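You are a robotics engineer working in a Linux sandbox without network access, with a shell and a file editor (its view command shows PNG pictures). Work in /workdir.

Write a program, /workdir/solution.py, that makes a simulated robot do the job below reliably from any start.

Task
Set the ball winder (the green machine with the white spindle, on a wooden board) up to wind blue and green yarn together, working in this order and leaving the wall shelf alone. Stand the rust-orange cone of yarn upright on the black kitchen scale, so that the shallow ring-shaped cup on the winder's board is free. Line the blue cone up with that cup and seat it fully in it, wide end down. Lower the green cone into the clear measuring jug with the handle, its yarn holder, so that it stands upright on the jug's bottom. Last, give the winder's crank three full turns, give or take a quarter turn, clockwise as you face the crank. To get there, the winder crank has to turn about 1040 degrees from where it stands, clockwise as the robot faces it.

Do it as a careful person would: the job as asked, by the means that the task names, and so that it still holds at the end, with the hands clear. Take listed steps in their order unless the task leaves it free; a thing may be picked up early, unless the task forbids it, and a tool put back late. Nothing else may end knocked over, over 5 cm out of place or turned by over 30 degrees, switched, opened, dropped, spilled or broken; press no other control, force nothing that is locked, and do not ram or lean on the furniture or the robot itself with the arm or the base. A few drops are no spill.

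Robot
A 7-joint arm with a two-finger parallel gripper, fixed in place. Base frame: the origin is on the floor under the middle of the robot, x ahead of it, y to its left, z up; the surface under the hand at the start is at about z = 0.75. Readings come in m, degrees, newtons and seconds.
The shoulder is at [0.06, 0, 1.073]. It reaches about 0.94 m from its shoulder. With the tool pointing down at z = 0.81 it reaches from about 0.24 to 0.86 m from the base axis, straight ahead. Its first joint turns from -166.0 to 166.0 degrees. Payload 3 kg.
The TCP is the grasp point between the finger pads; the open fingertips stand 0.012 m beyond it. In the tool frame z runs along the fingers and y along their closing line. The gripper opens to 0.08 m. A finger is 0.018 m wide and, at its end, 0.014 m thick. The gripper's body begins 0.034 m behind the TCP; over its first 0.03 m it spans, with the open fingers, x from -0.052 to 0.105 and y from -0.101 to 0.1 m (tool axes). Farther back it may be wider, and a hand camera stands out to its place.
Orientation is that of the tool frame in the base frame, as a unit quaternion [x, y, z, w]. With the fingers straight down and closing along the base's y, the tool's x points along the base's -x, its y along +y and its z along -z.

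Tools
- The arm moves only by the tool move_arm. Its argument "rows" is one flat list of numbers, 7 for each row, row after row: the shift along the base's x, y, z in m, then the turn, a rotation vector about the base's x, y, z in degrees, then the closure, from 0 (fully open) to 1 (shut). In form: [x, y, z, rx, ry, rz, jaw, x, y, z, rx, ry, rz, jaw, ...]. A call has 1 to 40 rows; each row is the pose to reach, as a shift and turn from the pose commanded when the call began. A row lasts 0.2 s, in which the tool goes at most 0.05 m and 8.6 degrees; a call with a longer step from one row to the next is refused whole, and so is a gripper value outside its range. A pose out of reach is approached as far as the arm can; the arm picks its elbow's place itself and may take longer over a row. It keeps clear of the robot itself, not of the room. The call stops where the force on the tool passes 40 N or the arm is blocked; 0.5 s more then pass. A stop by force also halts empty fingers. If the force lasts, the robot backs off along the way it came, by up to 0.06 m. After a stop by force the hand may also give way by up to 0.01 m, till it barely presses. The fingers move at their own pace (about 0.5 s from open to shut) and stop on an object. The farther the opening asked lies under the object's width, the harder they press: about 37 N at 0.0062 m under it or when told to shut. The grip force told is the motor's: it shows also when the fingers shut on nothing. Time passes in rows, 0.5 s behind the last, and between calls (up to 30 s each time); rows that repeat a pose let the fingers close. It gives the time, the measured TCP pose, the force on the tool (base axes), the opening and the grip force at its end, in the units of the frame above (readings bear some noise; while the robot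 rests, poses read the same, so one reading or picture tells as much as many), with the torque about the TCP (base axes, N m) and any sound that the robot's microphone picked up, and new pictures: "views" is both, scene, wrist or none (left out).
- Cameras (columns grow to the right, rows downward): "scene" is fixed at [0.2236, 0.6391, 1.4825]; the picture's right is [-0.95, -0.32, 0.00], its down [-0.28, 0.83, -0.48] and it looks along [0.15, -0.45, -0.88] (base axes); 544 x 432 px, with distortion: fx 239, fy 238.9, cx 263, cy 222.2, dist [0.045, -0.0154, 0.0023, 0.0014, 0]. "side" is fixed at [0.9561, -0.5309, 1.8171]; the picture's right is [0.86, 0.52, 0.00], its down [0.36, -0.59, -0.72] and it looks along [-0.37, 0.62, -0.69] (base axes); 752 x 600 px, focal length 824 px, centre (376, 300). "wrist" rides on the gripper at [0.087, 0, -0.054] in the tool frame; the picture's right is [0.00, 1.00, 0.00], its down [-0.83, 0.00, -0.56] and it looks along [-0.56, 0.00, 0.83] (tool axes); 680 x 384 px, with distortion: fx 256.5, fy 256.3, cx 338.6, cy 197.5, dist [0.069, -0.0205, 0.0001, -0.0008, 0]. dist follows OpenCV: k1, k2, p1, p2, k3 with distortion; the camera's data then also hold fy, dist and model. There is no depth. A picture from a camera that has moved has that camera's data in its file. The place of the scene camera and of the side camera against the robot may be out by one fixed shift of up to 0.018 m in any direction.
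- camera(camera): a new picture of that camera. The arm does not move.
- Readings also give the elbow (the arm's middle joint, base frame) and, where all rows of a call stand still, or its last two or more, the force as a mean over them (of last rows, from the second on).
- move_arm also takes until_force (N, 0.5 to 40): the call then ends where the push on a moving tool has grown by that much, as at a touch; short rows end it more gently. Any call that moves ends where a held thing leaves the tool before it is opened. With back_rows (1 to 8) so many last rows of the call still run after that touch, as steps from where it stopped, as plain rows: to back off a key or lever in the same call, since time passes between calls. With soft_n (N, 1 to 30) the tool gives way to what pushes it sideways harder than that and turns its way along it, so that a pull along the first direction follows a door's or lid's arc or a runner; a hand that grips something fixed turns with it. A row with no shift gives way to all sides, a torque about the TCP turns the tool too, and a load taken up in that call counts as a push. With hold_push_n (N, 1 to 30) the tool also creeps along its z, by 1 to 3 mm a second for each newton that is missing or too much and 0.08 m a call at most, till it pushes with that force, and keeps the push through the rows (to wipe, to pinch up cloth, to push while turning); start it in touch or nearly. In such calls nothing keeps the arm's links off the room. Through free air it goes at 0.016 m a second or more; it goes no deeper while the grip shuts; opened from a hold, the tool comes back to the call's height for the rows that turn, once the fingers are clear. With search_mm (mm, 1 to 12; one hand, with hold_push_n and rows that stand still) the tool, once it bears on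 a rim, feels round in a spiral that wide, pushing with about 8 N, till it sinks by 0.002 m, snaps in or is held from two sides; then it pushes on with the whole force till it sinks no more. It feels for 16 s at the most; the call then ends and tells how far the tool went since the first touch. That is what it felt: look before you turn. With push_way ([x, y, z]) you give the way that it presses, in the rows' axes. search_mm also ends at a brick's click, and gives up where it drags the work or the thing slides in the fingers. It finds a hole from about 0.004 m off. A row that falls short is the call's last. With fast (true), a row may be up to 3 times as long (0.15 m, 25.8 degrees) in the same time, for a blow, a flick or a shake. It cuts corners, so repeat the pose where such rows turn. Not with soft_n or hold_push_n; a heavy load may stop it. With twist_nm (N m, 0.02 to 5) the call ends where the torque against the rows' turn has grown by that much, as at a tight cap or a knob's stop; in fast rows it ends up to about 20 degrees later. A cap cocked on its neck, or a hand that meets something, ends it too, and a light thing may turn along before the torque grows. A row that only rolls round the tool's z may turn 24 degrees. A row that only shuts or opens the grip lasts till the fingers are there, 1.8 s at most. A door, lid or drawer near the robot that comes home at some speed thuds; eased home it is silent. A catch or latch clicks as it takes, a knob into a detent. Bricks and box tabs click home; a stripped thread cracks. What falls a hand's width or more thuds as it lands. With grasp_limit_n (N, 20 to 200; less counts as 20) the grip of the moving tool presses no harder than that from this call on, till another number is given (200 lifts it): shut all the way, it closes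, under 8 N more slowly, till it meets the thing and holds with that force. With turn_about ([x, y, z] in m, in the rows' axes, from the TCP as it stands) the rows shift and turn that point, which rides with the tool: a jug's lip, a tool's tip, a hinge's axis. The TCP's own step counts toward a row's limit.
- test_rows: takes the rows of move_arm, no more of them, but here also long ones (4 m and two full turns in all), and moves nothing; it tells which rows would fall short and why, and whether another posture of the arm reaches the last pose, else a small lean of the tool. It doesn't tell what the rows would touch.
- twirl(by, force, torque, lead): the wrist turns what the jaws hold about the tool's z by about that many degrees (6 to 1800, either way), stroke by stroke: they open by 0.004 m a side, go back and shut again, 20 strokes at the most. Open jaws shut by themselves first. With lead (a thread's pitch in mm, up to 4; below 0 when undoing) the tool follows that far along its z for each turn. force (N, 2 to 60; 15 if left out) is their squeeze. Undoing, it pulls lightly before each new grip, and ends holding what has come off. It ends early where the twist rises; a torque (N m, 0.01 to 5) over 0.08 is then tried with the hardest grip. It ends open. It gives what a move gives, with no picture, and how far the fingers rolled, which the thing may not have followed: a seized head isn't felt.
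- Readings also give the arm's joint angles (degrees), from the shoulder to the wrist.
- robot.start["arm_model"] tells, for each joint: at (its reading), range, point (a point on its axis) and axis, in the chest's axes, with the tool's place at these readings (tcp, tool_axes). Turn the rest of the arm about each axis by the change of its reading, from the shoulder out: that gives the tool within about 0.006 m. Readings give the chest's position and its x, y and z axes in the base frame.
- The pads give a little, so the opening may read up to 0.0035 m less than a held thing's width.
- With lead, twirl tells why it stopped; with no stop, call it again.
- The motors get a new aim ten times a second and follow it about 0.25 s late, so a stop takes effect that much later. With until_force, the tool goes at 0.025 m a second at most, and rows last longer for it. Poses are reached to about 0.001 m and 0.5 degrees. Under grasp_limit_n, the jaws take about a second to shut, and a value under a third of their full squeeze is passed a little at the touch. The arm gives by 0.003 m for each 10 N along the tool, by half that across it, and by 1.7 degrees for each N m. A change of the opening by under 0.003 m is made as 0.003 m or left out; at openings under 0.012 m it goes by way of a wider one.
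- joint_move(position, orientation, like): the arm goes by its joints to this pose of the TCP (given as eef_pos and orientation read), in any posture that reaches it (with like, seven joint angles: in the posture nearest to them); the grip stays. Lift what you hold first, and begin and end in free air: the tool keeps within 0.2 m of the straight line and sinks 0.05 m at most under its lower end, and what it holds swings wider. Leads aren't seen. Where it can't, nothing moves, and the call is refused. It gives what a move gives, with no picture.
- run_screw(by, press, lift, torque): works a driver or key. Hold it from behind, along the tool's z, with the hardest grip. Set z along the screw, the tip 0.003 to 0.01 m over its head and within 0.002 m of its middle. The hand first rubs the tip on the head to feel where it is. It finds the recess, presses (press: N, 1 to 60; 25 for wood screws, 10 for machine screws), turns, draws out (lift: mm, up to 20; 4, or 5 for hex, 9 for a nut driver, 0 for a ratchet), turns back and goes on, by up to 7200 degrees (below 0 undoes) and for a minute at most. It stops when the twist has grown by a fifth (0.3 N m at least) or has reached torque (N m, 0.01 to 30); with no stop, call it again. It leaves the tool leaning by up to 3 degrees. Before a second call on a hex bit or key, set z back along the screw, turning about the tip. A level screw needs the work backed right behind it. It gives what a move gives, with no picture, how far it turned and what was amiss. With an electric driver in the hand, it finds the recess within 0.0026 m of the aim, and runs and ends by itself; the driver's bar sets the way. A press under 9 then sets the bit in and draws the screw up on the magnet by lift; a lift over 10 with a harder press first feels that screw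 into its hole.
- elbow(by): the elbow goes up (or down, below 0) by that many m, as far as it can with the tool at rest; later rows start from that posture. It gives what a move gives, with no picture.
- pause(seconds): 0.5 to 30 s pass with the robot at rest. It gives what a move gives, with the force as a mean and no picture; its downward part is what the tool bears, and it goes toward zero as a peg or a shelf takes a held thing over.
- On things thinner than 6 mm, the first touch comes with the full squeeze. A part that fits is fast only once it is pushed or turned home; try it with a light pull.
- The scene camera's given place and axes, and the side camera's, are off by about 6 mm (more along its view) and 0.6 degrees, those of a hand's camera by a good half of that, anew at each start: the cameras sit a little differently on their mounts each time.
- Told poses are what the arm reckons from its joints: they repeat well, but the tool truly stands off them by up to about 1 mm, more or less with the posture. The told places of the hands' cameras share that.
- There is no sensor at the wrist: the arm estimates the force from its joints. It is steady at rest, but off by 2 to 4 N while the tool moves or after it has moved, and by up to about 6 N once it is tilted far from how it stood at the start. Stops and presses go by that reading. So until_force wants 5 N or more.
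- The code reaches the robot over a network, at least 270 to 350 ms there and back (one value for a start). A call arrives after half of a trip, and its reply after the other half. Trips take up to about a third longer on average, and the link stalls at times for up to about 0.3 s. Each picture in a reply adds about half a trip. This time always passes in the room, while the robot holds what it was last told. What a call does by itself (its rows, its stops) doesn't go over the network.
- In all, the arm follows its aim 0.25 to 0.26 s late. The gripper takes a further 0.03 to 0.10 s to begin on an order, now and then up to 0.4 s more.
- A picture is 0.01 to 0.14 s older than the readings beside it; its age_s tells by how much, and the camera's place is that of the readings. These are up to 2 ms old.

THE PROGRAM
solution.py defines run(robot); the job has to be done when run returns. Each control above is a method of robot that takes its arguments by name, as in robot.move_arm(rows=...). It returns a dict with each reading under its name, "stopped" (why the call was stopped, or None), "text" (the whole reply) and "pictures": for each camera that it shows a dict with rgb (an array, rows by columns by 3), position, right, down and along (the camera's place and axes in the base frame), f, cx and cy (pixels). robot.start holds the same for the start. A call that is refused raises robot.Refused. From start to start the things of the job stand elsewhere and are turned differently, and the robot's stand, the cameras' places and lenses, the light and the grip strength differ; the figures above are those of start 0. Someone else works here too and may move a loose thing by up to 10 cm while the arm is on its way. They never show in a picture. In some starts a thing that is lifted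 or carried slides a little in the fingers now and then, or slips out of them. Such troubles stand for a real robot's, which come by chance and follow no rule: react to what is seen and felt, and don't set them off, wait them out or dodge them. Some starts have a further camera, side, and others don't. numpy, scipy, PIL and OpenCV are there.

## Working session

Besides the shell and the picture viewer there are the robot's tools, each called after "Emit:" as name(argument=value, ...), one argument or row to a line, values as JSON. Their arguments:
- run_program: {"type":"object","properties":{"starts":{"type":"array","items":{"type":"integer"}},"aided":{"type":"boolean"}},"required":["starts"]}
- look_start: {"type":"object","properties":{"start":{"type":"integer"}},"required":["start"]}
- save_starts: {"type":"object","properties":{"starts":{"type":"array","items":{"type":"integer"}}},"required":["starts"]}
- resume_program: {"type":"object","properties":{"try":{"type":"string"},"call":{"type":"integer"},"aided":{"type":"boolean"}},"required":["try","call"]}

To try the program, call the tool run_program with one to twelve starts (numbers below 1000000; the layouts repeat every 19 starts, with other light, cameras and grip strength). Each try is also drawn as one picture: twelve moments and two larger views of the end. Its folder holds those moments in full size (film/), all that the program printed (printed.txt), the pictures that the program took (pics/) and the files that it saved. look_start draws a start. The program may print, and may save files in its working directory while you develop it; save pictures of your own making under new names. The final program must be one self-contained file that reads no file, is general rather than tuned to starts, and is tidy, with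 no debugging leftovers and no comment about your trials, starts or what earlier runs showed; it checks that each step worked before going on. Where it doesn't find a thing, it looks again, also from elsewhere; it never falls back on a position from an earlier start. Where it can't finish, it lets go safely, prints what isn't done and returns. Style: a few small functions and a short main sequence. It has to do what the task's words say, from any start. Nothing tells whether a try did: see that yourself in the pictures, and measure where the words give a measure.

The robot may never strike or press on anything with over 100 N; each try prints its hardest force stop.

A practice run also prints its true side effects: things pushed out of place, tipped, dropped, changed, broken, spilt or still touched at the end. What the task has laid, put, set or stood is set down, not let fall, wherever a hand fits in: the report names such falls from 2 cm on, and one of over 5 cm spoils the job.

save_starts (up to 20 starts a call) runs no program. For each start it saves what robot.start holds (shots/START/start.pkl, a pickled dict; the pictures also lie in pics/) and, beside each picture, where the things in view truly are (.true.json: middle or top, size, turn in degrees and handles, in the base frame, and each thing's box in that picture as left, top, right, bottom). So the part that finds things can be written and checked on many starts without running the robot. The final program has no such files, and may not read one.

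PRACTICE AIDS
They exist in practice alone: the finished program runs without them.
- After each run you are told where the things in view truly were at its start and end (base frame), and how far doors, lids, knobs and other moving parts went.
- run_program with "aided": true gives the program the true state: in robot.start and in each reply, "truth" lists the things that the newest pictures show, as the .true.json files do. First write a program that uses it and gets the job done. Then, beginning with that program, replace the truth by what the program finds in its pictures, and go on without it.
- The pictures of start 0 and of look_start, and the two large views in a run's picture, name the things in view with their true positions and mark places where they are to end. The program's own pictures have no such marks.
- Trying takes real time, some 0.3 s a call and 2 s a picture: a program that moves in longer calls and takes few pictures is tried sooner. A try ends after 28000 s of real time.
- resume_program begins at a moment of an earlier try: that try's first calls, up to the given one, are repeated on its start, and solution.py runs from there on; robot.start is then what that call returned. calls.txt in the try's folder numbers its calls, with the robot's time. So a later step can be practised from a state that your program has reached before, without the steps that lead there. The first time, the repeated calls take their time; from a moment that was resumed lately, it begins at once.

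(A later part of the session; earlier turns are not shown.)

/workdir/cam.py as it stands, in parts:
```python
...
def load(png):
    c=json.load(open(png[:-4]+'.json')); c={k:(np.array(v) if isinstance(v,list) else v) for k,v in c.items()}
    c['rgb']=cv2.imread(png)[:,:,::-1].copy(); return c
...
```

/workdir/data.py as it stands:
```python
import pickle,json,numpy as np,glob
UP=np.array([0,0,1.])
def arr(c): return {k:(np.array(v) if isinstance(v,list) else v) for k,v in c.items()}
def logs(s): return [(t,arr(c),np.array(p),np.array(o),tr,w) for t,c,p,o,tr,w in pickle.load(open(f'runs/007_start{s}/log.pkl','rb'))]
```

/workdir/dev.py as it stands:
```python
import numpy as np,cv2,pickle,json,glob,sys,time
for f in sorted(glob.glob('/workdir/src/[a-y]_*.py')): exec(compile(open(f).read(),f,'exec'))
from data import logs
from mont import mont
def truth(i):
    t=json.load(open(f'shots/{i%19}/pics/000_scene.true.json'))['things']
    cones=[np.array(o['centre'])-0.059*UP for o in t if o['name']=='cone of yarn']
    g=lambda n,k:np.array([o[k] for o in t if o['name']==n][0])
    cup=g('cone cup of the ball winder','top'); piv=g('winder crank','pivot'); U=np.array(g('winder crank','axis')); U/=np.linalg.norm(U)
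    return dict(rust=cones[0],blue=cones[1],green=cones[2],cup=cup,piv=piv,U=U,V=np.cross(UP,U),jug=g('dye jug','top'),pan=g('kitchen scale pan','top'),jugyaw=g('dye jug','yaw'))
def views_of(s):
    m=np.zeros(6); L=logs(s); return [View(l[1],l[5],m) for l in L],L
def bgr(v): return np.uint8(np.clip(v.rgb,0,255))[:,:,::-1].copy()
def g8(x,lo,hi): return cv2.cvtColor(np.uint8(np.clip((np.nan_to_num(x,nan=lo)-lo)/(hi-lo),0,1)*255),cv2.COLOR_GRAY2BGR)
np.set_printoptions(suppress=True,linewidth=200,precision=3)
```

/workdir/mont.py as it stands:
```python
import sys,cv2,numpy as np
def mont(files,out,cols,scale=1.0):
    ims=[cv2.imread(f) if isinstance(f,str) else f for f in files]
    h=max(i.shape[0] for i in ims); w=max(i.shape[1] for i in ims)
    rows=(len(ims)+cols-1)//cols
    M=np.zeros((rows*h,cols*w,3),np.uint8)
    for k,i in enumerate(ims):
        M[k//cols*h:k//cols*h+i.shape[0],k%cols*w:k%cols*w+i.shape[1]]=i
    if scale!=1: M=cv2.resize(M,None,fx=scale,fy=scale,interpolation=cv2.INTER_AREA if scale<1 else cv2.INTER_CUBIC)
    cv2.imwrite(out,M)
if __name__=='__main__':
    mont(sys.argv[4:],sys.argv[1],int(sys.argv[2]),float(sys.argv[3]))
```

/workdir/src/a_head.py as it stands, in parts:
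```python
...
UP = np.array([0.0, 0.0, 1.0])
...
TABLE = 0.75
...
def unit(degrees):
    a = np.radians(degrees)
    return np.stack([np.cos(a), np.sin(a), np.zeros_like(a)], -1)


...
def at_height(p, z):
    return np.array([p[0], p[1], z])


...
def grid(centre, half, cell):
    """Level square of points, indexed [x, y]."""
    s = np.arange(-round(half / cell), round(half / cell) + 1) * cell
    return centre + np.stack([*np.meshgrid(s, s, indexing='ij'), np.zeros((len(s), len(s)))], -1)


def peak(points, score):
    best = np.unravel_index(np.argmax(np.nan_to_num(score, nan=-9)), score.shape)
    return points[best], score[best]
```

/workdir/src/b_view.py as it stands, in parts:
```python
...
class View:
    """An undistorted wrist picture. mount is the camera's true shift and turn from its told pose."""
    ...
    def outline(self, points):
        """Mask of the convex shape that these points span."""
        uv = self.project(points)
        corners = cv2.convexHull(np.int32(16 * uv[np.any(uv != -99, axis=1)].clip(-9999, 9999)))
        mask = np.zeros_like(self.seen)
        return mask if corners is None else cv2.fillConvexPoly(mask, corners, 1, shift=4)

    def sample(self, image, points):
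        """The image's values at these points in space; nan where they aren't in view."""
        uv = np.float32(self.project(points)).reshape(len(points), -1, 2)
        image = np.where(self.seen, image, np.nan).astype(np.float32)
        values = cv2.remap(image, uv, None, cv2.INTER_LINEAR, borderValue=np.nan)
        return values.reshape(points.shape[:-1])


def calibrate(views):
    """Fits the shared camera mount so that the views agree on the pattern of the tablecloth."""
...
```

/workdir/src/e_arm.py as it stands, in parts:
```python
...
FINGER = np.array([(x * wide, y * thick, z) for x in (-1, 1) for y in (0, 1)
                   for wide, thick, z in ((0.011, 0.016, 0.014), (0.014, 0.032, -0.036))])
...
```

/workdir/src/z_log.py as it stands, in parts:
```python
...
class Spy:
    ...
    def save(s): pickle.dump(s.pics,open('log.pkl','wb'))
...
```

Emit:
run_program(
  starts=[25,28,30,13,14,17,18,21],
  aided=true,
)

```text
start 25: the program ran to its end; ended at 50 s after 29 calls; force stops 0; side effects: none; picture: runs/010_start25/film.png
truly, at the start (base frame, m): cone of yarn middle [0.835, 0.02, 0.825], turned -90.0 degrees; kitchen scale pan top [0.658, 0.58, 0.768], turned -90.0 degrees; cone of yarn middle [0.41, 0.221, 0.809], turned -132.0 degrees; cone cup of the ball winder top [0.835, 0.02, 0.766], turned -90.0 degrees; cone of yarn middle [0.359, 0.334, 0.809], turned 143.0 degrees; dye jug top [0.399, 0.549, 0.754], turned 173.0 degrees; winder crank middle [0.576, 0.001, 0.83], turned to 40.0 degrees (shut 0.0, open 360.0); stirring stick middle [0.765, 0.147, 1.235], turned -90.0 degrees; winder spindle middle [0.685, 0.02, 0.838], turned to 200.0 degrees (shut 0.0, open 360.0); tape measure middle [0.84,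 0.0, 1.263], turned -90.0 degrees; counter key middle [0.55, 0.132, 0.807], slid to -0.0 (shut 0.0, open 0.005); lap loom middle [0.71, -0.21, 0.767], turned -90.0 degrees; yellow weft row middle [0.722, -0.21, 0.781], slid to 0.06 (shut 0.0, open 0.09); number wheel middle [0.546, 0.154, 0.777], turned to -0.0 degrees (shut 0.0, open 360.0); row counter middle [0.55, 0.15, 0.775], turned -90.0 degrees; wooden button box middle [0.87, 0.18, 1.25], turned -90.0 degrees
truly, at the end (base frame, m): cone of yarn middle [0.835, 0.02, 0.825], turned -90.0 degrees; kitchen scale pan top [0.658, 0.58, 0.768], turned -90.0 degrees; cone of yarn middle [0.41, 0.221, 0.809], turned -132.0 degrees; cone cup of the ball winder top [0.835, 0.02, 0.766], turned -90.0 degrees; cone of yarn middle [0.359, 0.334, 0.809], turned 143.0 degrees; dye jug top [0.399, 0.549, 0.754], turned 173.0 degrees; winder crank middle [0.576, 0.001, 0.83], turned to 40.0 degrees (shut 0.0, open 360.0); measuring jug middle [0.385, 0.551, 0.822], turned 173.0 degrees; kitchen scale tare button middle [0.554, 0.525, 0.769], slid to -0.0 (shut 0.0, open 0.002); sponge middle [0.32, 0.69, 0.766]; kitchen scale middle [0.64, 0.58, 0.759], turned -90.0 degrees; index card middle [0.565, 0.37, 0.75], turned -90.0 degrees; wire drum brush middle [0.41, 0.855, 0.761], turned -90.0 degrees; lock of wool middle [0.34, 0.83, 0.76], turned -90.0 degrees; hanging batten middle [0.475, 0.85, 0.756], turned -90.0 degrees; ink pad middle [0.71, 0.38, 0.758], turned -90.0 degrees
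truly, parts that move: winder crank turns from 0 (shut) to 360 (open) degrees: 40 at the start, 40 to 40 on the way, 40 at the end; winder spindle turns from 0 (shut) to 360 (open) degrees: 200 at the start, 200 to 200 on the way, 200 at the end; counter key slides from 0 (shut) to 5 (open) mm: -0 at the start, -0 to -0 on the way, -0 at the end; yellow weft row slides from 0 (shut) to 90 (open) mm: 60 at the start, 60 to 60 on the way, 60 at the end; number wheel turns from 0 (shut) to 360 (open) degrees: -0 at the start, -0 to -0 on the way, -0 at the end; kitchen scale tare button slides from 0 (shut) to 2 (open) mm: -0 at the start, -0 to -0 on the way, -0 at the end; button box lid turns from 0 (shut) to 100 (open) degrees: -0 at the start, -0 to -0 on the way, -0 at the end
calls 29 pics 11 clock 49.2 cpu 0

start 28: the program ran to its end; ended at 51 s after 29 calls; force stops 0; side effects: none; picture: runs/010_start28/film.png
truly, at the start (base frame, m): cone of yarn middle [0.859, 0.392, 0.825], turned -45.0 degrees; kitchen scale pan top [0.338, 0.663, 0.768], turned -45.0 degrees; cone of yarn middle [0.544, -0.054, 0.809], turned 127.0 degrees; cone cup of the ball winder top [0.859, 0.392, 0.766], turned -45.0 degrees; cone of yarn middle [0.461, 0.113, 0.809], turned -83.0 degrees; dye jug top [0.314, 0.28, 0.754], turned 169.0 degrees; winder crank middle [0.689, 0.196, 0.83], turned to 40.0 degrees (shut 0.0, open 360.0)
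truly, at the end (base frame, m): cone of yarn middle [0.859, 0.392, 0.825], turned -45.0 degrees; kitchen scale pan top [0.338, 0.663, 0.768], turned -45.0 degrees; cone of yarn middle [0.544, -0.054, 0.809], turned 127.0 degrees; cone cup of the ball winder top [0.859, 0.392, 0.766], turned -45.0 degrees; cone of yarn middle [0.461, 0.113, 0.809], turned -83.0 degrees; dye jug top [0.314, 0.28, 0.754], turned 169.0 degrees; winder crank middle [0.689, 0.196, 0.83], turned to 40.0 degrees (shut 0.0, open 360.0); measuring jug middle [0.3, 0.283, 0.822], turned 169.0 degrees; index card middle [0.421, 0.449, 0.75], turned -45.0 degrees; counter key middle [0.578, 0.27, 0.807], slid to -0.0 (shut 0.0, open 0.005); number wheel middle [0.56, 0.283, 0.777], turned to -0.0 degrees (shut 0.0, open 360.0); row counter middle [0.566, 0.283, 0.775], turned -45.0 degrees; kitchen scale tare button middle [0.303, 0.551, 0.769], slid to -0.0 (shut 0.0, open 0.002); ink pad middle [0.516, 0.558, 0.758], turned -45.0 degrees; kitchen scale middle [0.325, 0.651, 0.759], turned -45.0 degrees; stirring stick middle [0.719, 0.433, 1.235], turned -45.0 degrees
truly, parts that move: winder crank turns from 0 (shut) to 360 (open) degrees: 40 at the start, 40 to 40 on the way, 40 at the end; counter key slides from 0 (shut) to 5 (open) mm: -0 at the start, -0 to -0 on the way, -0 at the end; kitchen scale tare button slides from 0 (shut) to 2 (open) mm: -0 at the start, -0 to -0 on the way, -0 at the end; mister trigger turns from 0 (shut) to 20 (open) degrees: -0 at the start, -0 to -0 on the way, -0 at the end; number wheel turns from 0 (shut) to 360 (open) degrees: -0 at the start, -0 to -0 on the way, -0 at the end; winder spindle turns from 0 (shut) to 360 (open) degrees: 200 at the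 start, 200 to 200 on the way, 200 at the end; yellow weft row slides from 0 (shut) to 90 (open) mm: 60 at the start, 60 to 60 on the way, 60 at the end
calls 29 pics 11 clock 50.6 cpu 0

start 30: the program ran to its end; ended at 51 s after 29 calls; force stops 0; side effects: none; picture: runs/010_start30/film.png
truly, at the start (base frame, m): cone of yarn middle [0.428, -0.824, 0.825], turned -135.0 degrees; kitchen scale pan top [0.699, -0.303, 0.768], turned -135.0 degrees; cone of yarn middle [0.068, -0.543, 0.809], turned 131.0 degrees; cone cup of the ball winder top [0.428, -0.824, 0.766], turned -135.0 degrees; cone of yarn middle [0.316, -0.332, 0.809], turned -98.0 degrees; dye jug top [0.47, -0.156, 0.754], turned 2.0 degrees; winder crank middle [0.231, -0.654, 0.83], turned to 40.0 degrees (shut 0.0, open 360.0); counter key middle [0.305, -0.543, 0.807], slid to -0.0 (shut 0.0, open 0.005); number wheel middle [0.318, -0.525, 0.777], turned to -0.0 degrees (shut 0.0, open 360.0); row counter middle [0.318, -0.53, 0.775], turned -135.0 degrees
truly, at the end (base frame, m): cone of yarn middle [0.428, -0.824, 0.825], turned -135.0 degrees; kitchen scale pan top [0.699, -0.303, 0.768], turned -135.0 degrees; cone of yarn middle [0.068, -0.543, 0.809], turned 131.0 degrees; cone cup of the ball winder top [0.428, -0.824, 0.766], turned -135.0 degrees; cone of yarn middle [0.316, -0.332, 0.809], turned -98.0 degrees; dye jug top [0.47, -0.156, 0.754], turned 2.0 degrees; winder crank middle [0.231, -0.654, 0.83], turned to 40.0 degrees (shut 0.0, open 360.0); measuring jug middle [0.485, -0.156, 0.822], turned 2.0 degrees; kitchen scale tare button middle [0.586, -0.268, 0.769], slid to -0.0 (shut 0.0, open 0.002); sponge middle [0.537, 0.014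, 0.766]; kitchen scale middle [0.686, -0.29, 0.759], turned -135.0 degrees; index card middle [0.484, -0.385, 0.75], turned -135.0 degrees; wire drum brush middle [0.718, 0.067, 0.761], turned -135.0 degrees; lock of wool middle [0.651, 0.099, 0.76], turned -135.0 degrees; ink pad middle [0.594, -0.481, 0.758], turned -135.0 degrees; hanging batten middle [0.76, 0.018, 0.756], turned -135.0 degrees
truly, parts that move: winder crank turns from 0 (shut) to 360 (open) degrees: 40 at the start, 40 to 40 on the way, 40 at the end; counter key slides from 0 (shut) to 5 (open) mm: -0 at the start, -0 to -0 on the way, -0 at the end; number wheel turns from 0 (shut) to 360 (open) degrees: -0 at the start, -0 to -0 on the way, -0 at the end; kitchen scale tare button slides from 0 (shut) to 2 (open) mm: -0 at the start, -0 to -0 on the way, -0 at the end; mister trigger turns from 0 (shut) to 20 (open) degrees: -0 at the start, -0 to -0 on the way, -0 at the end; winder spindle turns from 0 (shut) to 360 (open) degrees: 200 at the start, 200 to 200 on the way, 200 at the end; button box lid turns from 0 (shut) to 100 (open) degrees: -0 at the start, -0 to -0 on the way, -0 at the end; yellow weft row slides from 0 (shut) to 90 (open) mm: 60 at the start, 60 to 60 on the way, 60 at the end
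calls 29 pics 11 clock 50.2 cpu 0

start 13: the program ran to its end; ended at 50 s after 29 calls; force stops 0; side effects: none; picture: runs/010_start13/film.png
truly, at the start (base frame, m): cone of yarn middle [0.885, -0.33, 0.825], turned -90.0 degrees; kitchen scale pan top [0.708, 0.23, 0.768], turned -90.0 degrees; cone of yarn middle [0.386, -0.231, 0.809], turned 76.0 degrees; cone cup of the ball winder top [0.885, -0.33, 0.766], turned -90.0 degrees; cone of yarn middle [0.468, -0.004, 0.809], turned -42.0 degrees; dye jug top [0.42, 0.136, 0.754], turned 169.0 degrees; winder crank middle [0.626, -0.349, 0.83], turned to 40.0 degrees (shut 0.0, open 360.0); measuring jug middle [0.406, 0.139, 0.822], turned 169.0 degrees; kitchen scale tare button middle [0.604, 0.175, 0.769], slid to -0.0 (shut 0.0, open 0.002); sponge middle [0.37, 0.34, 0.766]; index card middle [0.615, 0.02, 0.75], turned -90.0 degrees
truly, at the end (base frame, m): cone of yarn middle [0.885, -0.33, 0.825], turned -90.0 degrees; kitchen scale pan top [0.708, 0.23, 0.768], turned -90.0 degrees; cone of yarn middle [0.386, -0.231, 0.809], turned 76.0 degrees; cone cup of the ball winder top [0.885, -0.33, 0.766], turned -90.0 degrees; cone of yarn middle [0.468, -0.004, 0.809], turned -42.0 degrees; dye jug top [0.42, 0.136, 0.754], turned 169.0 degrees; winder crank middle [0.626, -0.349, 0.83], turned to 40.0 degrees (shut 0.0, open 360.0); measuring jug middle [0.406, 0.139, 0.822], turned 169.0 degrees; kitchen scale tare button middle [0.604, 0.175, 0.769], slid to -0.0 (shut 0.0, open 0.002); sponge middle [0.37, 0.34, 0.766]; index card middle [0.615, 0.02, 0.75], turned -90.0 degrees; kitchen scale middle [0.69, 0.23, 0.759], turned -90.0 degrees; ink pad middle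 [0.76, 0.03, 0.758], turned -90.0 degrees; wire drum brush middle [0.46, 0.505, 0.761], turned -90.0 degrees; lock of wool middle [0.39, 0.48, 0.76], turned -90.0 degrees
truly, parts that move: winder crank turns from 0 (shut) to 360 (open) degrees: 40 at the start, 40 to 40 on the way, 40 at the end; kitchen scale tare button slides from 0 (shut) to 2 (open) mm: -0 at the start, -0 to -0 on the way, -0 at the end; counter key slides from 0 (shut) to 5 (open) mm: -0 at the start, -0 to -0 on the way, -0 at the end; number wheel turns from 0 (shut) to 360 (open) degrees: -0 at the start, -0 to -0 on the way, -0 at the end; winder spindle turns from 0 (shut) to 360 (open) degrees: 200 at the start, 200 to 200 on the way, 200 at the end; button box lid turns from 0 (shut) to 100 (open) degrees: -0 at the start, -0 to -0 on the way, -0 at the end; yellow weft row slides from 0 (shut) to 90 (open) mm: 60 at the start, 60 to 60 on the way, 60 at the end
calls 29 pics 11 clock 49.0 cpu 0

start 14: the program ran to its end; ended at 49 s after 29 calls; force stops 0; side effects: none; picture: runs/010_start14/film.png
truly, at the start (base frame, m): cone of yarn middle [0.357, -0.824, 0.825], turned -135.0 degrees; kitchen scale pan top [0.628, -0.303, 0.768], turned -135.0 degrees; cone of yarn middle [0.063, -0.48, 0.809], turned 119.0 degrees; cone cup of the ball winder top [0.357, -0.824, 0.766], turned -135.0 degrees; cone of yarn middle [0.214, -0.266, 0.809], turned -164.0 degrees; dye jug top [0.362, -0.083, 0.754], turned -137.0 degrees; winder crank middle [0.161, -0.654, 0.83], turned to 40.0 degrees (shut 0.0, open 360.0); stirring stick middle [0.398, -0.684, 1.235], turned -135.0 degrees; index card middle [0.414, -0.385, 0.75], turned -135.0 degrees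; glass storage jar middle [0.601, -0.601, 1.312], turned -135.0 degrees; counter key middle [0.235, -0.543, 0.807], slid to -0.0 (shut 0.0, open 0.005); measuring jug middle [0.351, -0.093, 0.822], turned -137.0 degrees; cone of yarn middle [0.692, -0.508, 1.289], turned -135.0 degrees; kitchen scale tare button middle [0.515, -0.268, 0.769], slid to -0.0 (shut 0.0, open 0.002); number wheel middle [0.248, -0.525, 0.777], turned to -0.0 degrees (shut 0.0, open 360.0); row counter middle [0.247, -0.53, 0.775], turned -135.0 degrees
truly, at the end (base frame, m): cone of yarn middle [0.357, -0.824, 0.825], turned -135.0 degrees; kitchen scale pan top [0.628, -0.303, 0.768], turned -135.0 degrees; cone of yarn middle [0.063, -0.48, 0.809], turned 119.0 degrees; cone cup of the ball winder top [0.357, -0.824, 0.766], turned -135.0 degrees; cone of yarn middle [0.214, -0.266, 0.809], turned -164.0 degrees; dye jug top [0.362, -0.083, 0.754], turned -137.0 degrees; winder crank middle [0.161, -0.654, 0.83], turned to 40.0 degrees (shut 0.0, open 360.0); measuring jug middle [0.351, -0.093, 0.822], turned -137.0 degrees; sponge middle [0.467, 0.014, 0.766]; kitchen scale tare button middle [0.515, -0.268, 0.769], slid to -0.0 (shut 0.0, open 0.002); lock of wool middle [0.58, 0.099, 0.76], turned -135.0 degrees; wire drum brush middle [0.647, 0.067, 0.761], turned -135.0 degrees; lock of wool middle [0.541, 0.138, 0.76], turned -135.0 degrees; kitchen scale middle [0.615, -0.29, 0.759], turned -135.0 degrees; index card middle [0.414, -0.385, 0.75], turned -135.0 degrees; hanging batten middle [0.689, 0.018, 0.756], turned -135.0 degrees
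truly, parts that move: winder crank turns from 0 (shut) to 360 (open) degrees: 40 at the start, 40 to 40 on the way, 40 at the end; counter key slides from 0 (shut) to 5 (open) mm: -0 at the start, -0 to -0 on the way, -0 at the end; kitchen scale tare button slides from 0 (shut) to 2 (open) mm: -0 at the start, -0 to -0 on the way, -0 at the end; number wheel turns from 0 (shut) to 360 (open) degrees: -0 at the start, -0 to -0 on the way, -0 at the end; mister trigger turns from 0 (shut) to 20 (open) degrees: -0 at the start, -0 to -0 on the way, -0 at the end; winder spindle turns from 0 (shut) to 360 (open) degrees: 200 at the start, 200 to 200 on the way, 200 at the end; button box lid turns from 0 (shut) to 100 (open) degrees: -0 at the start, -0 to -0 on the way, -0 at the end; yellow weft row slides from 0 (shut) to 90 (open) mm: 60 at the start, 60 to 60 on the way, 60 at the end
calls 29 pics 11 clock 48.4 cpu 0

start 17: the program ran to its end; ended at 51 s after 29 calls; force stops 0; side effects: none; picture: runs/010_start17/film.png
truly, at the start (base frame, m): cone of yarn middle [0.717, 0.605, 0.825], turned -45.0 degrees; kitchen scale pan top [0.196, 0.875, 0.768], turned -45.0 degrees; cone of yarn middle [0.218, 0.39, 0.809], turned 8.0 degrees; cone cup of the ball winder top [0.717, 0.605, 0.766], turned -45.0 degrees; cone of yarn middle [0.292, 0.518, 0.809], turned -88.0 degrees; dye jug top [0.089, 0.539, 0.754], turned 34.0 degrees; winder crank middle [0.548, 0.408, 0.83], turned to 40.0 degrees (shut 0.0, open 360.0); measuring jug middle [0.101, 0.547, 0.822], turned 34.0 degrees
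truly, at the end (base frame, m): cone of yarn middle [0.717, 0.605, 0.825], turned -45.0 degrees; kitchen scale pan top [0.196, 0.875, 0.768], turned -45.0 degrees; cone of yarn middle [0.218, 0.39, 0.809], turned 8.0 degrees; cone cup of the ball winder top [0.717, 0.605, 0.766], turned -45.0 degrees; cone of yarn middle [0.292, 0.518, 0.809], turned -88.0 degrees; dye jug top [0.089, 0.539, 0.754], turned 34.0 degrees; winder crank middle [0.548, 0.408, 0.83], turned to 40.0 degrees (shut 0.0, open 360.0); measuring jug middle [0.101, 0.547, 0.822], turned 34.0 degrees; kitchen scale tare button middle [0.162, 0.763, 0.769], slid to -0.0 (shut 0.0, open 0.002); index card middle [0.279, 0.661, 0.75], turned -45.0 degrees; sponge middle [-0.12, 0.714, 0.766]; kitchen scale middle [0.184, 0.863, 0.759], turned -45.0 degrees; counter key middle [0.437, 0.482, 0.807], slid to -0.0 (shut 0.0, open 0.005); number wheel middle [0.418, 0.495, 0.777], turned to -0.0 degrees (shut 0.0, open 360.0); ink pad middle [0.374, 0.771, 0.758], turned -45.0 degrees; row counter middle [0.424, 0.495, 0.775], turned -45.0 degrees
truly, parts that move: winder crank turns from 0 (shut) to 360 (open) degrees: 40 at the start, 40 to 40 on the way, 40 at the end; kitchen scale tare button slides from 0 (shut) to 2 (open) mm: -0 at the start, -0 to -0 on the way, -0 at the end; counter key slides from 0 (shut) to 5 (open) mm: -0 at the start, -0 to -0 on the way, -0 at the end; number wheel turns from 0 (shut) to 360 (open) degrees: -0 at the start, -0 to -0 on the way, -0 at the end; winder spindle turns from 0 (shut) to 360 (open) degrees: 200 at the start, 200 to 200 on the way, 200 at the end; yellow weft row slides from 0 (shut) to 90 (open) mm: 60 at the start, 60 to 60 on the way, 60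 at the end
calls 29 pics 11 clock 50.3 cpu 0

start 18: the program crashed; ended at 17 s after 12 calls; force stops 0; side effects: none; picture: runs/010_start18/film.png
truly, at the start (base frame, m): cone of yarn middle [0.788, 0.463, 0.825], turned -45.0 degrees; kitchen scale pan top [0.267, 0.734, 0.768], turned -45.0 degrees; cone of yarn middle [0.542, 0.245, 0.809], turned 74.0 degrees; cone cup of the ball winder top [0.788, 0.463, 0.766], turned -45.0 degrees; cone of yarn middle [0.401, 0.391, 0.809], turned -154.0 degrees; dye jug top [0.224, 0.356, 0.754], turned -145.0 degrees; winder crank middle [0.619, 0.267, 0.83], turned to 40.0 degrees (shut 0.0, open 360.0); measuring jug middle [0.212, 0.347, 0.822], turned -145.0 degrees; kitchen scale tare button middle [0.233, 0.622, 0.769], slid to -0.0 (shut 0.0, open 0.002); sponge middle [-0.049, 0.573, 0.766]; index card middle [0.35, 0.52, 0.75], turned -45.0 degrees; kitchen scale middle [0.255, 0.721, 0.759], turned -45.0 degrees
truly, at the end (base frame, m): cone of yarn middle [0.788, 0.463, 0.825], turned -45.0 degrees; kitchen scale pan top [0.267, 0.734, 0.768], turned -45.0 degrees; cone of yarn middle [0.542, 0.245, 0.809], turned 74.0 degrees; cone cup of the ball winder top [0.788, 0.463, 0.766], turned -45.0 degrees; cone of yarn middle [0.401, 0.391, 0.809], turned -154.0 degrees; dye jug top [0.224, 0.356, 0.754], turned -145.0 degrees; winder crank middle [0.619, 0.267, 0.83], turned to 40.0 degrees (shut 0.0, open 360.0)
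truly, parts that move: winder crank turns from 0 (shut) to 360 (open) degrees: 40 at the start, 40 to 40 on the way, 40 at the end; kitchen scale tare button slides from 0 (shut) to 2 (open) mm: -0 at the start, -0 to -0 on the way, -0 at the end; counter key slides from 0 (shut) to 5 (open) mm: -0 at the start, -0 to -0 on the way, -0 at the end; number wheel turns from 0 (shut) to 360 (open) degrees: -0 at the start, -0 to -0 on the way, -0 at the end
calls 12 pics 5 clock 16.5 cpu 0
Traceback (most recent call last):
  File "solution.py", line 319, in run
    try: real_run(SPY)
         ~~~~~~~~^^^^^
  File "solution.py", line 276, in run
    p=at_height(SHOULDER+0.56*unit(b),1.08); arm.travel(p,attitude(b+180,-45)) if k==0 else arm.go(p,attitude(b+180,-45))
                                             ~~~~~~~~~~^^^^^^^^^^^^^^^^^^^^^^^
  File "solution.py", line 252, in travel
    self.note(self.robot.joint_move(position=high.tolist(), orientation=turn.as_quat().tolist(), **like))
              ~~~~~~~~~~~~~~~~~~~~~^^^^^^^^^^^^^^^^^^^^^^^^^^^^^^^^^^^^^^^^^^^^^^^^^^^^^^^^^^^^^^^^^^^^^
  File "solution.py", line 301, in call
    try: r=getattr(s.r,name)(**kw)
           ~~~~~~~~~~~~~~~~~^^^^^^
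Refused: it found no way there; nothing moved

start 21: the program ran to its end; ended at 47 s after 29 calls; force stops 0; side effects: none; picture: runs/010_start21/film.png
truly, at the start (base frame, m): cone of yarn middle [0.935, -0.08, 0.825], turned -90.0 degrees; kitchen scale pan top [0.758, 0.48, 0.768], turned -90.0 degrees; cone of yarn middle [0.417, 0.212, 0.809], turned 18.0 degrees; cone cup of the ball winder top [0.935, -0.08, 0.766], turned -90.0 degrees; cone of yarn middle [0.576, 0.181, 0.809], turned -54.0 degrees; dye jug top [0.484, 0.454, 0.754], turned 176.0 degrees; winder crank middle [0.676, -0.099, 0.83], turned to 40.0 degrees (shut 0.0, open 360.0); counter key middle [0.65, 0.032, 0.807], slid to -0.0 (shut 0.0, open 0.005); number wheel middle [0.646, 0.054, 0.777], turned to -0.0 degrees (shut 0.0, open 360.0); row counter middle [0.65, 0.05, 0.775], turned -90.0 degrees; winder spindle middle [0.785, -0.08, 0.838], turned to 200.0 degrees (shut 0.0, open 360.0); stirring stick middle [0.865, 0.047, 1.235], turned -90.0 degrees; weaving comb middle [0.81, 0.06, 0.755], turned -90.0 degrees; index card middle [0.665, 0.27, 0.75], turned -90.0 degrees
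truly, at the end (base frame, m): cone of yarn middle [0.935, -0.08, 0.825], turned -90.0 degrees; kitchen scale pan top [0.758, 0.48, 0.768], turned -90.0 degrees; cone of yarn middle [0.417, 0.212, 0.809], turned 18.0 degrees; cone cup of the ball winder top [0.935, -0.08, 0.766], turned -90.0 degrees; cone of yarn middle [0.576, 0.181, 0.809], turned -54.0 degrees; dye jug top [0.484, 0.454, 0.754], turned 176.0 degrees; winder crank middle [0.676, -0.099, 0.83], turned to 40.0 degrees (shut 0.0, open 360.0); measuring jug middle [0.469, 0.455, 0.822], turned 176.0 degrees; sponge middle [0.42, 0.59, 0.766]; kitchen scale tare button middle [0.654, 0.425, 0.769], slid to -0.0 (shut 0.0, open 0.002); kitchen scale middle [0.74, 0.48, 0.759], turned -90.0 degrees; wire drum brush middle [0.51, 0.755, 0.761], turned -90.0 degrees; lock of wool middle [0.44, 0.73, 0.76], turned -90.0 degrees; index card middle [0.665, 0.27, 0.75], turned -90.0 degrees; lock of wool middle [0.385, 0.73, 0.76], turned -90.0 degrees; hanging batten middle [0.575, 0.75, 0.756], turned -90.0 degrees
truly, parts that move: winder crank turns from 0 (shut) to 360 (open) degrees: 40 at the start, 40 to 40 on the way, 40 at the end; counter key slides from 0 (shut) to 5 (open) mm: -0 at the start, -0 to -0 on the way, -0 at the end; number wheel turns from 0 (shut) to 360 (open) degrees: -0 at the start, -0 to -0 on the way, -0 at the end; winder spindle turns from 0 (shut) to 360 (open) degrees: 200 at the start, 200 to 200 on the way, 200 at the end; kitchen scale tare button slides from 0 (shut) to 2 (open) mm: -0 at the start, -0 to -0 on the way, -0 at the end; button box lid turns from 0 (shut) to 100 (open) degrees: -0 at the start, -0 to -0 on the way, -0 at the end; yellow weft row slides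 from 0 (shut) to 90 (open) mm: 60 at the start, 60 to 60 on the way, 60 at the end
calls 29 pics 11 clock 46.2 cpu 0
```

```bash
cd /workdir; cat > src/c_find.py <<'E'

# ---------------------------------------------------------------- finding things

def mean_seen(values, axis=0):
    """Mean of the values that were in view; nan where none was."""
    count = np.sum(~np.isnan(values), axis)
    return np.nansum(values, axis) / np.where(count, count, np.nan)


def round_score(views, centres, edges):
    """How well level circles about these centres lie on edges (height, bright radius, dark radius), -1 to 1."""
    ring, scores = unit(np.arange(0, 360, 10.0)), []
    for view in views:
        shade = np.log(view.rgb[..., 2] + view.grey + 20)
        for height, *radii in edges:
            bright, dark = (view.sample(shade, centres[..., None, :] + height * UP + r * ring) for r in radii)
            scores.append(np.tanh((bright - dark) / 0.2))
    return mean_seen(np.concatenate(scores, -1), -1)


def locate(views, guess, edges, reach):
    """The best place for a round thing within reach of the guess, and its score."""
    for half, cell in ((reach, 0.001), (0.0015, 0.00025)):
        points = grid(guess, half, cell)
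        guess, score = peak(points, round_score(views, points, edges))
    return guess, score

E
cat >> dev.py <<'E'
import warnings; warnings.simplefilter('ignore')
def mkview(pic,p,q,w,m):
    v=View(pic,m); R=Rot.from_quat(q)
    for side in(-1,1): v.seen&=1-v.outline(np.array(p)+R.apply((FINGER+(0,w/2,0))*(1,side,1)))
    return v
def views_of(s):
    m=np.zeros(6); L=logs(s); return [mkview(l[1],l[2],l[3],l[5],m) for l in L],L
def run_views(d,cal=8):
    m=np.zeros(6); L=pickle.load(open(f'runs/{d}/log.pkl','rb')); V=[mkview(l['pic'],l['p'],l['q'],l['w'],m) for l in L]
    if cal:
        import os
        f=f'runs/{d}/mount.npy'
        if not os.path.exists(f): calibrate(V[:cal]); np.save(f,m)
        m[:]=np.load(f)
    return V,L
SETS=['009_start16']+[f'010_start{s}' for s in(25,28,30,13,14,17,21)]
num=lambda d:int(d.split('start')[1])
def ortho(v,P): return np.uint8(np.nan_to_num(np.dstack([v.sample(v.rgb[...,i],P) for i in(2,1,0)])))
E
cat > c8.py <<'E'
from dev import *
D={d:run_views(d) for d in SETS}
for d,(V,L) in D.items(): print(d,(V[0].mount[:3]*1000).round(1),np.degrees(V[0].mount[3:]).round(2))
def best(name,key,idx,zs,rs,sign,dr=.0012):
    T=np.zeros((len(zs),len(rs)))
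    for d,(V,L) in D.items():
        S=truth(num(d)); c=at_height(S[key] if key!='sp' else S['piv']+.061*S['U'],TABLE); P=grid(c,.001,.001)
        for i,z in enumerate(zs):
            for j,r in enumerate(rs):
                e=[(z,r-sign*dr,r+sign*dr)] if sign else [(z,r,r+2*dr),(z,r,r-2*dr)]
                T[i,j]+=np.nanmax(round_score([V[k] for k in idx],P,e))/len(D)
    i,j=np.unravel_index(np.nanargmax(T),T.shape); print(name,zs[i].round(4),rs[j].round(4),T[i,j].round(2), 'by z',T.max(1).round(2))
best('disc','sp',[7,8,9],np.arange(.074,.086,.002),np.arange(.041,.046,.001),1)
best('spindle','sp',[7,8],np.arange(.142,.158,.002),np.arange(.009,.014,.001),1)
best('jugrim','jug',[10,2,3,4,5],np.arange(.141,.148,.001),np.arange(.057,.061,.001),0)
best('jugfloor','jug',[10],np.arange(.004,.005,.002),np.arange(.041,.05,.001),-1)
best('jugfloor ridge','jug',[10],np.arange(.004,.005,.002),np.arange(.041,.05,.001),0)
best('cup in','cup',[7,8],np.arange(.022,.034,.002),np.arange(.043,.048,.001),-1)
best('cup out','cup',[7,8],np.arange(.022,.034,.002),np.arange(.048,.053,.001),1)
V,L=D['010_start14']; mont([bgr(v) for v in V],'v/a.png',3,.9)
E
time python3 c8.py
```

```text
009_start16 [ 3.2 -1.8 -6.2] [-0.1  -0.14  0.07]
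010_start25 [0.3 4.1 2.5] [ 0.06  0.05 -0.26]
010_start28 [ 0.9 -0.2 -0.3] [ 0.51 -0.31  0.49]
010_start30 [-2.4  3.1 -3. ] [0.16 0.07 0.1 ]
010_start13 [-3.4 -0.8  3.8] [0.23 0.29 0.38]
010_start14 [-0.8  2.5 -5.5] [ 0.15  0.01 -0.03]
010_start17 [-0.3 -1.1 -2.1] [-0.12 -0.39  0.27]
010_start21 [0.4 0.4 5. ] [ 0.2   0.16 -0.28]
disc 0.074 0.045 0.59 by z [0.59 0.51 0.44 0.37 0.31 0.27]
spindle 0.148 0.014 0.71 by z [0.56 0.65 0.69 0.71 0.65 0.58 0.55 0.49 0.41]
jugrim 0.145 0.059 0.42 by z [0.29 0.34 0.39 0.42 0.42 0.39 0.37 0.34]
jugfloor 0.004 0.043 0.07 by z [0.07]
jugfloor ridge 0.004 0.047 0.28 by z [0.28]
cup in 0.026 0.046 0.71 by z [0.62 0.69 0.71 0.7  0.63 0.52 0.38]
cup out 0.024 0.052 0.32 by z [ 0.32  0.32  0.28  0.22  0.13  0.04 -0.08]
real	0m31.910s
user	0m54.032s
sys	0m1.029s
```

View /workdir/v/a.png

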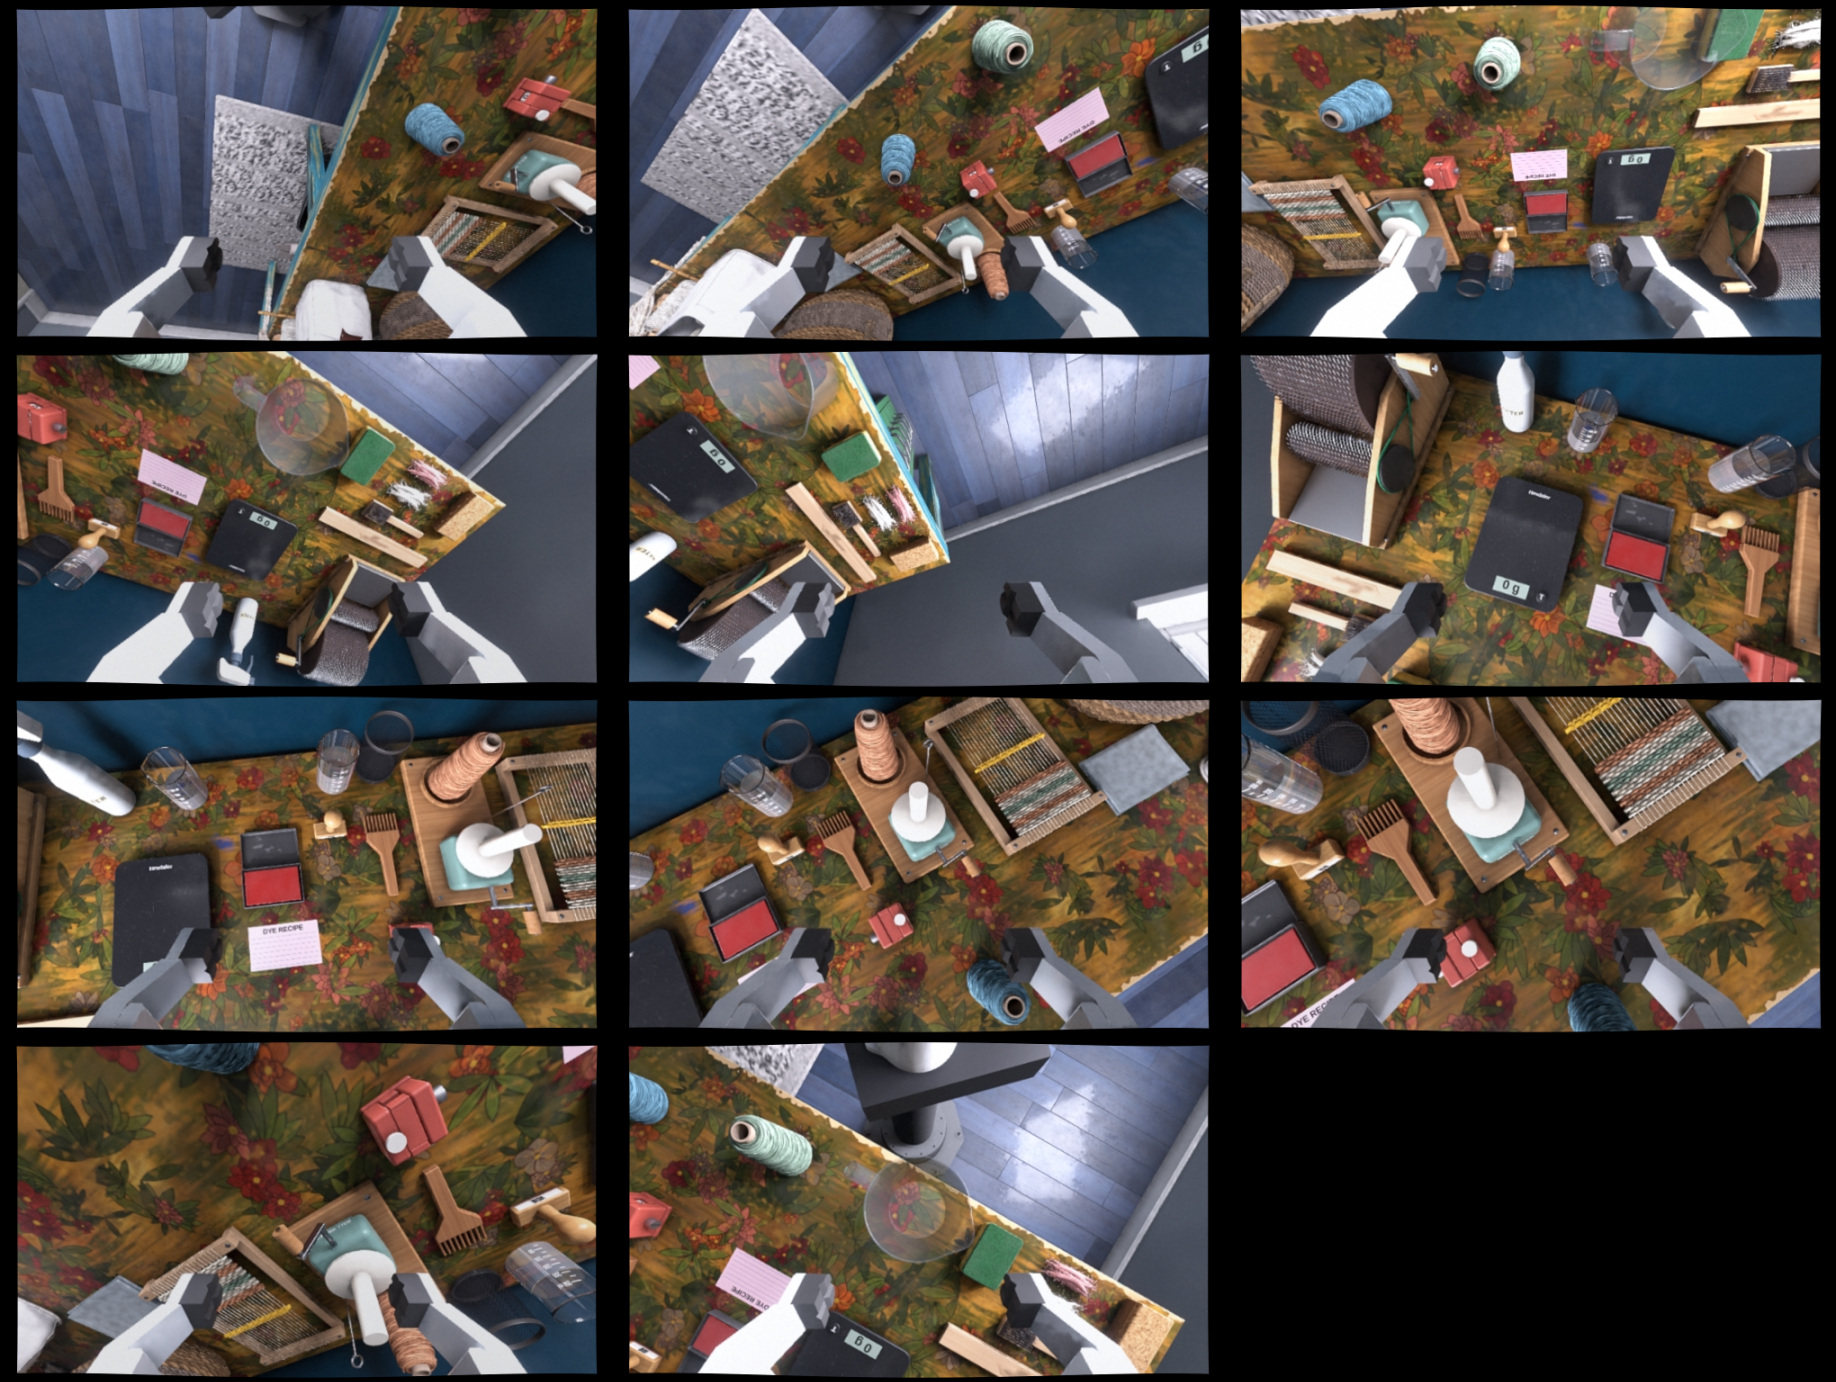

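```bash
cd /workdir; python3 - <<'E'
s=open('c8.py').read()
s=s[:s.index("best('disc'")]+"""
best('disc','sp',[6,7,8,9],np.arange(.064,.078,.002),np.arange(.043,.05,.001),1)
best('spindle','sp',[6,7,8,9],np.arange(.144,.154,.002),np.arange(.012,.017,.001),1)
best('tube','rust',[6,7],np.arange(.130,.138,.001),np.arange(.008,.011,.0005),-1)
best('tube','green',[1,2,3],np.arange(.114,.122,.001),np.arange(.008,.011,.0005),-1)
"""
s=s.replace("for d,(V,L) in D.items(): print","if 0: print")
exec(s)
E
cat > c9.py <<'E'
from dev import *
def chroma(v): return np.diff(np.log(cv2.GaussianBlur(v.rgb,(0,0),1.2)+8),axis=2)
ims=[]
for d in SETS:
    V,L=run_views(d); S=truth(num(d)); X=[]
    for v in V[5:10]:
        P=S['piv']+.008*S['U']+.012*UP+np.array([-.03,-.025,-.02,.02,.025,.03])[:,None]*S['V']; c=chroma(v)
        X.append(np.c_[v.sample(c[...,0],P),v.sample(c[...,1],P)])
    print(d,np.nanmedian(np.concatenate(X),0))
    P=grid(at_height(S['jug'],.895),.2,.002)
    for v in V[:5]:
        c=chroma(v)
    ims.append(g8(mean_seen(np.array([v.sample(chroma(v)[...,1],P-0.03*UP) for v in V[:8]])),-.7,.1))
    ims.append(g8(round_score(V[:8],P-.145*UP,[(.145,.059,.0565),(.145,.059,.0615)]),0,.4))
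mont(ims,'v/a.png',4,2)
E
python3 c9.py
```

```text
disc 0.068 0.047 0.79 by z [0.71 0.79 0.79 0.73 0.65 0.56 0.47]
spindle 0.148 0.014 0.69 by z [0.58 0.64 0.69 0.56 0.44 0.35]
tube 0.132 0.008 0.89 by z [0.77 0.84 0.89 0.89 0.85 0.79 0.68 0.43 0.17]
tube 0.118 0.0085 0.97 by z [0.86 0.92 0.95 0.96 0.97 0.96 0.95 0.91]
009_start16 [0.209 0.001]
010_start25 [ 0.212 -0.009]
010_start28 [ 0.244 -0.015]
010_start30 [ 0.21 -0.07]
010_start13 [ 0.128 -0.082]
010_start14 [0.219 0.008]
010_start17 [ 0.206 -0.04 ]
010_start21 [ 0.193 -0.044]
```

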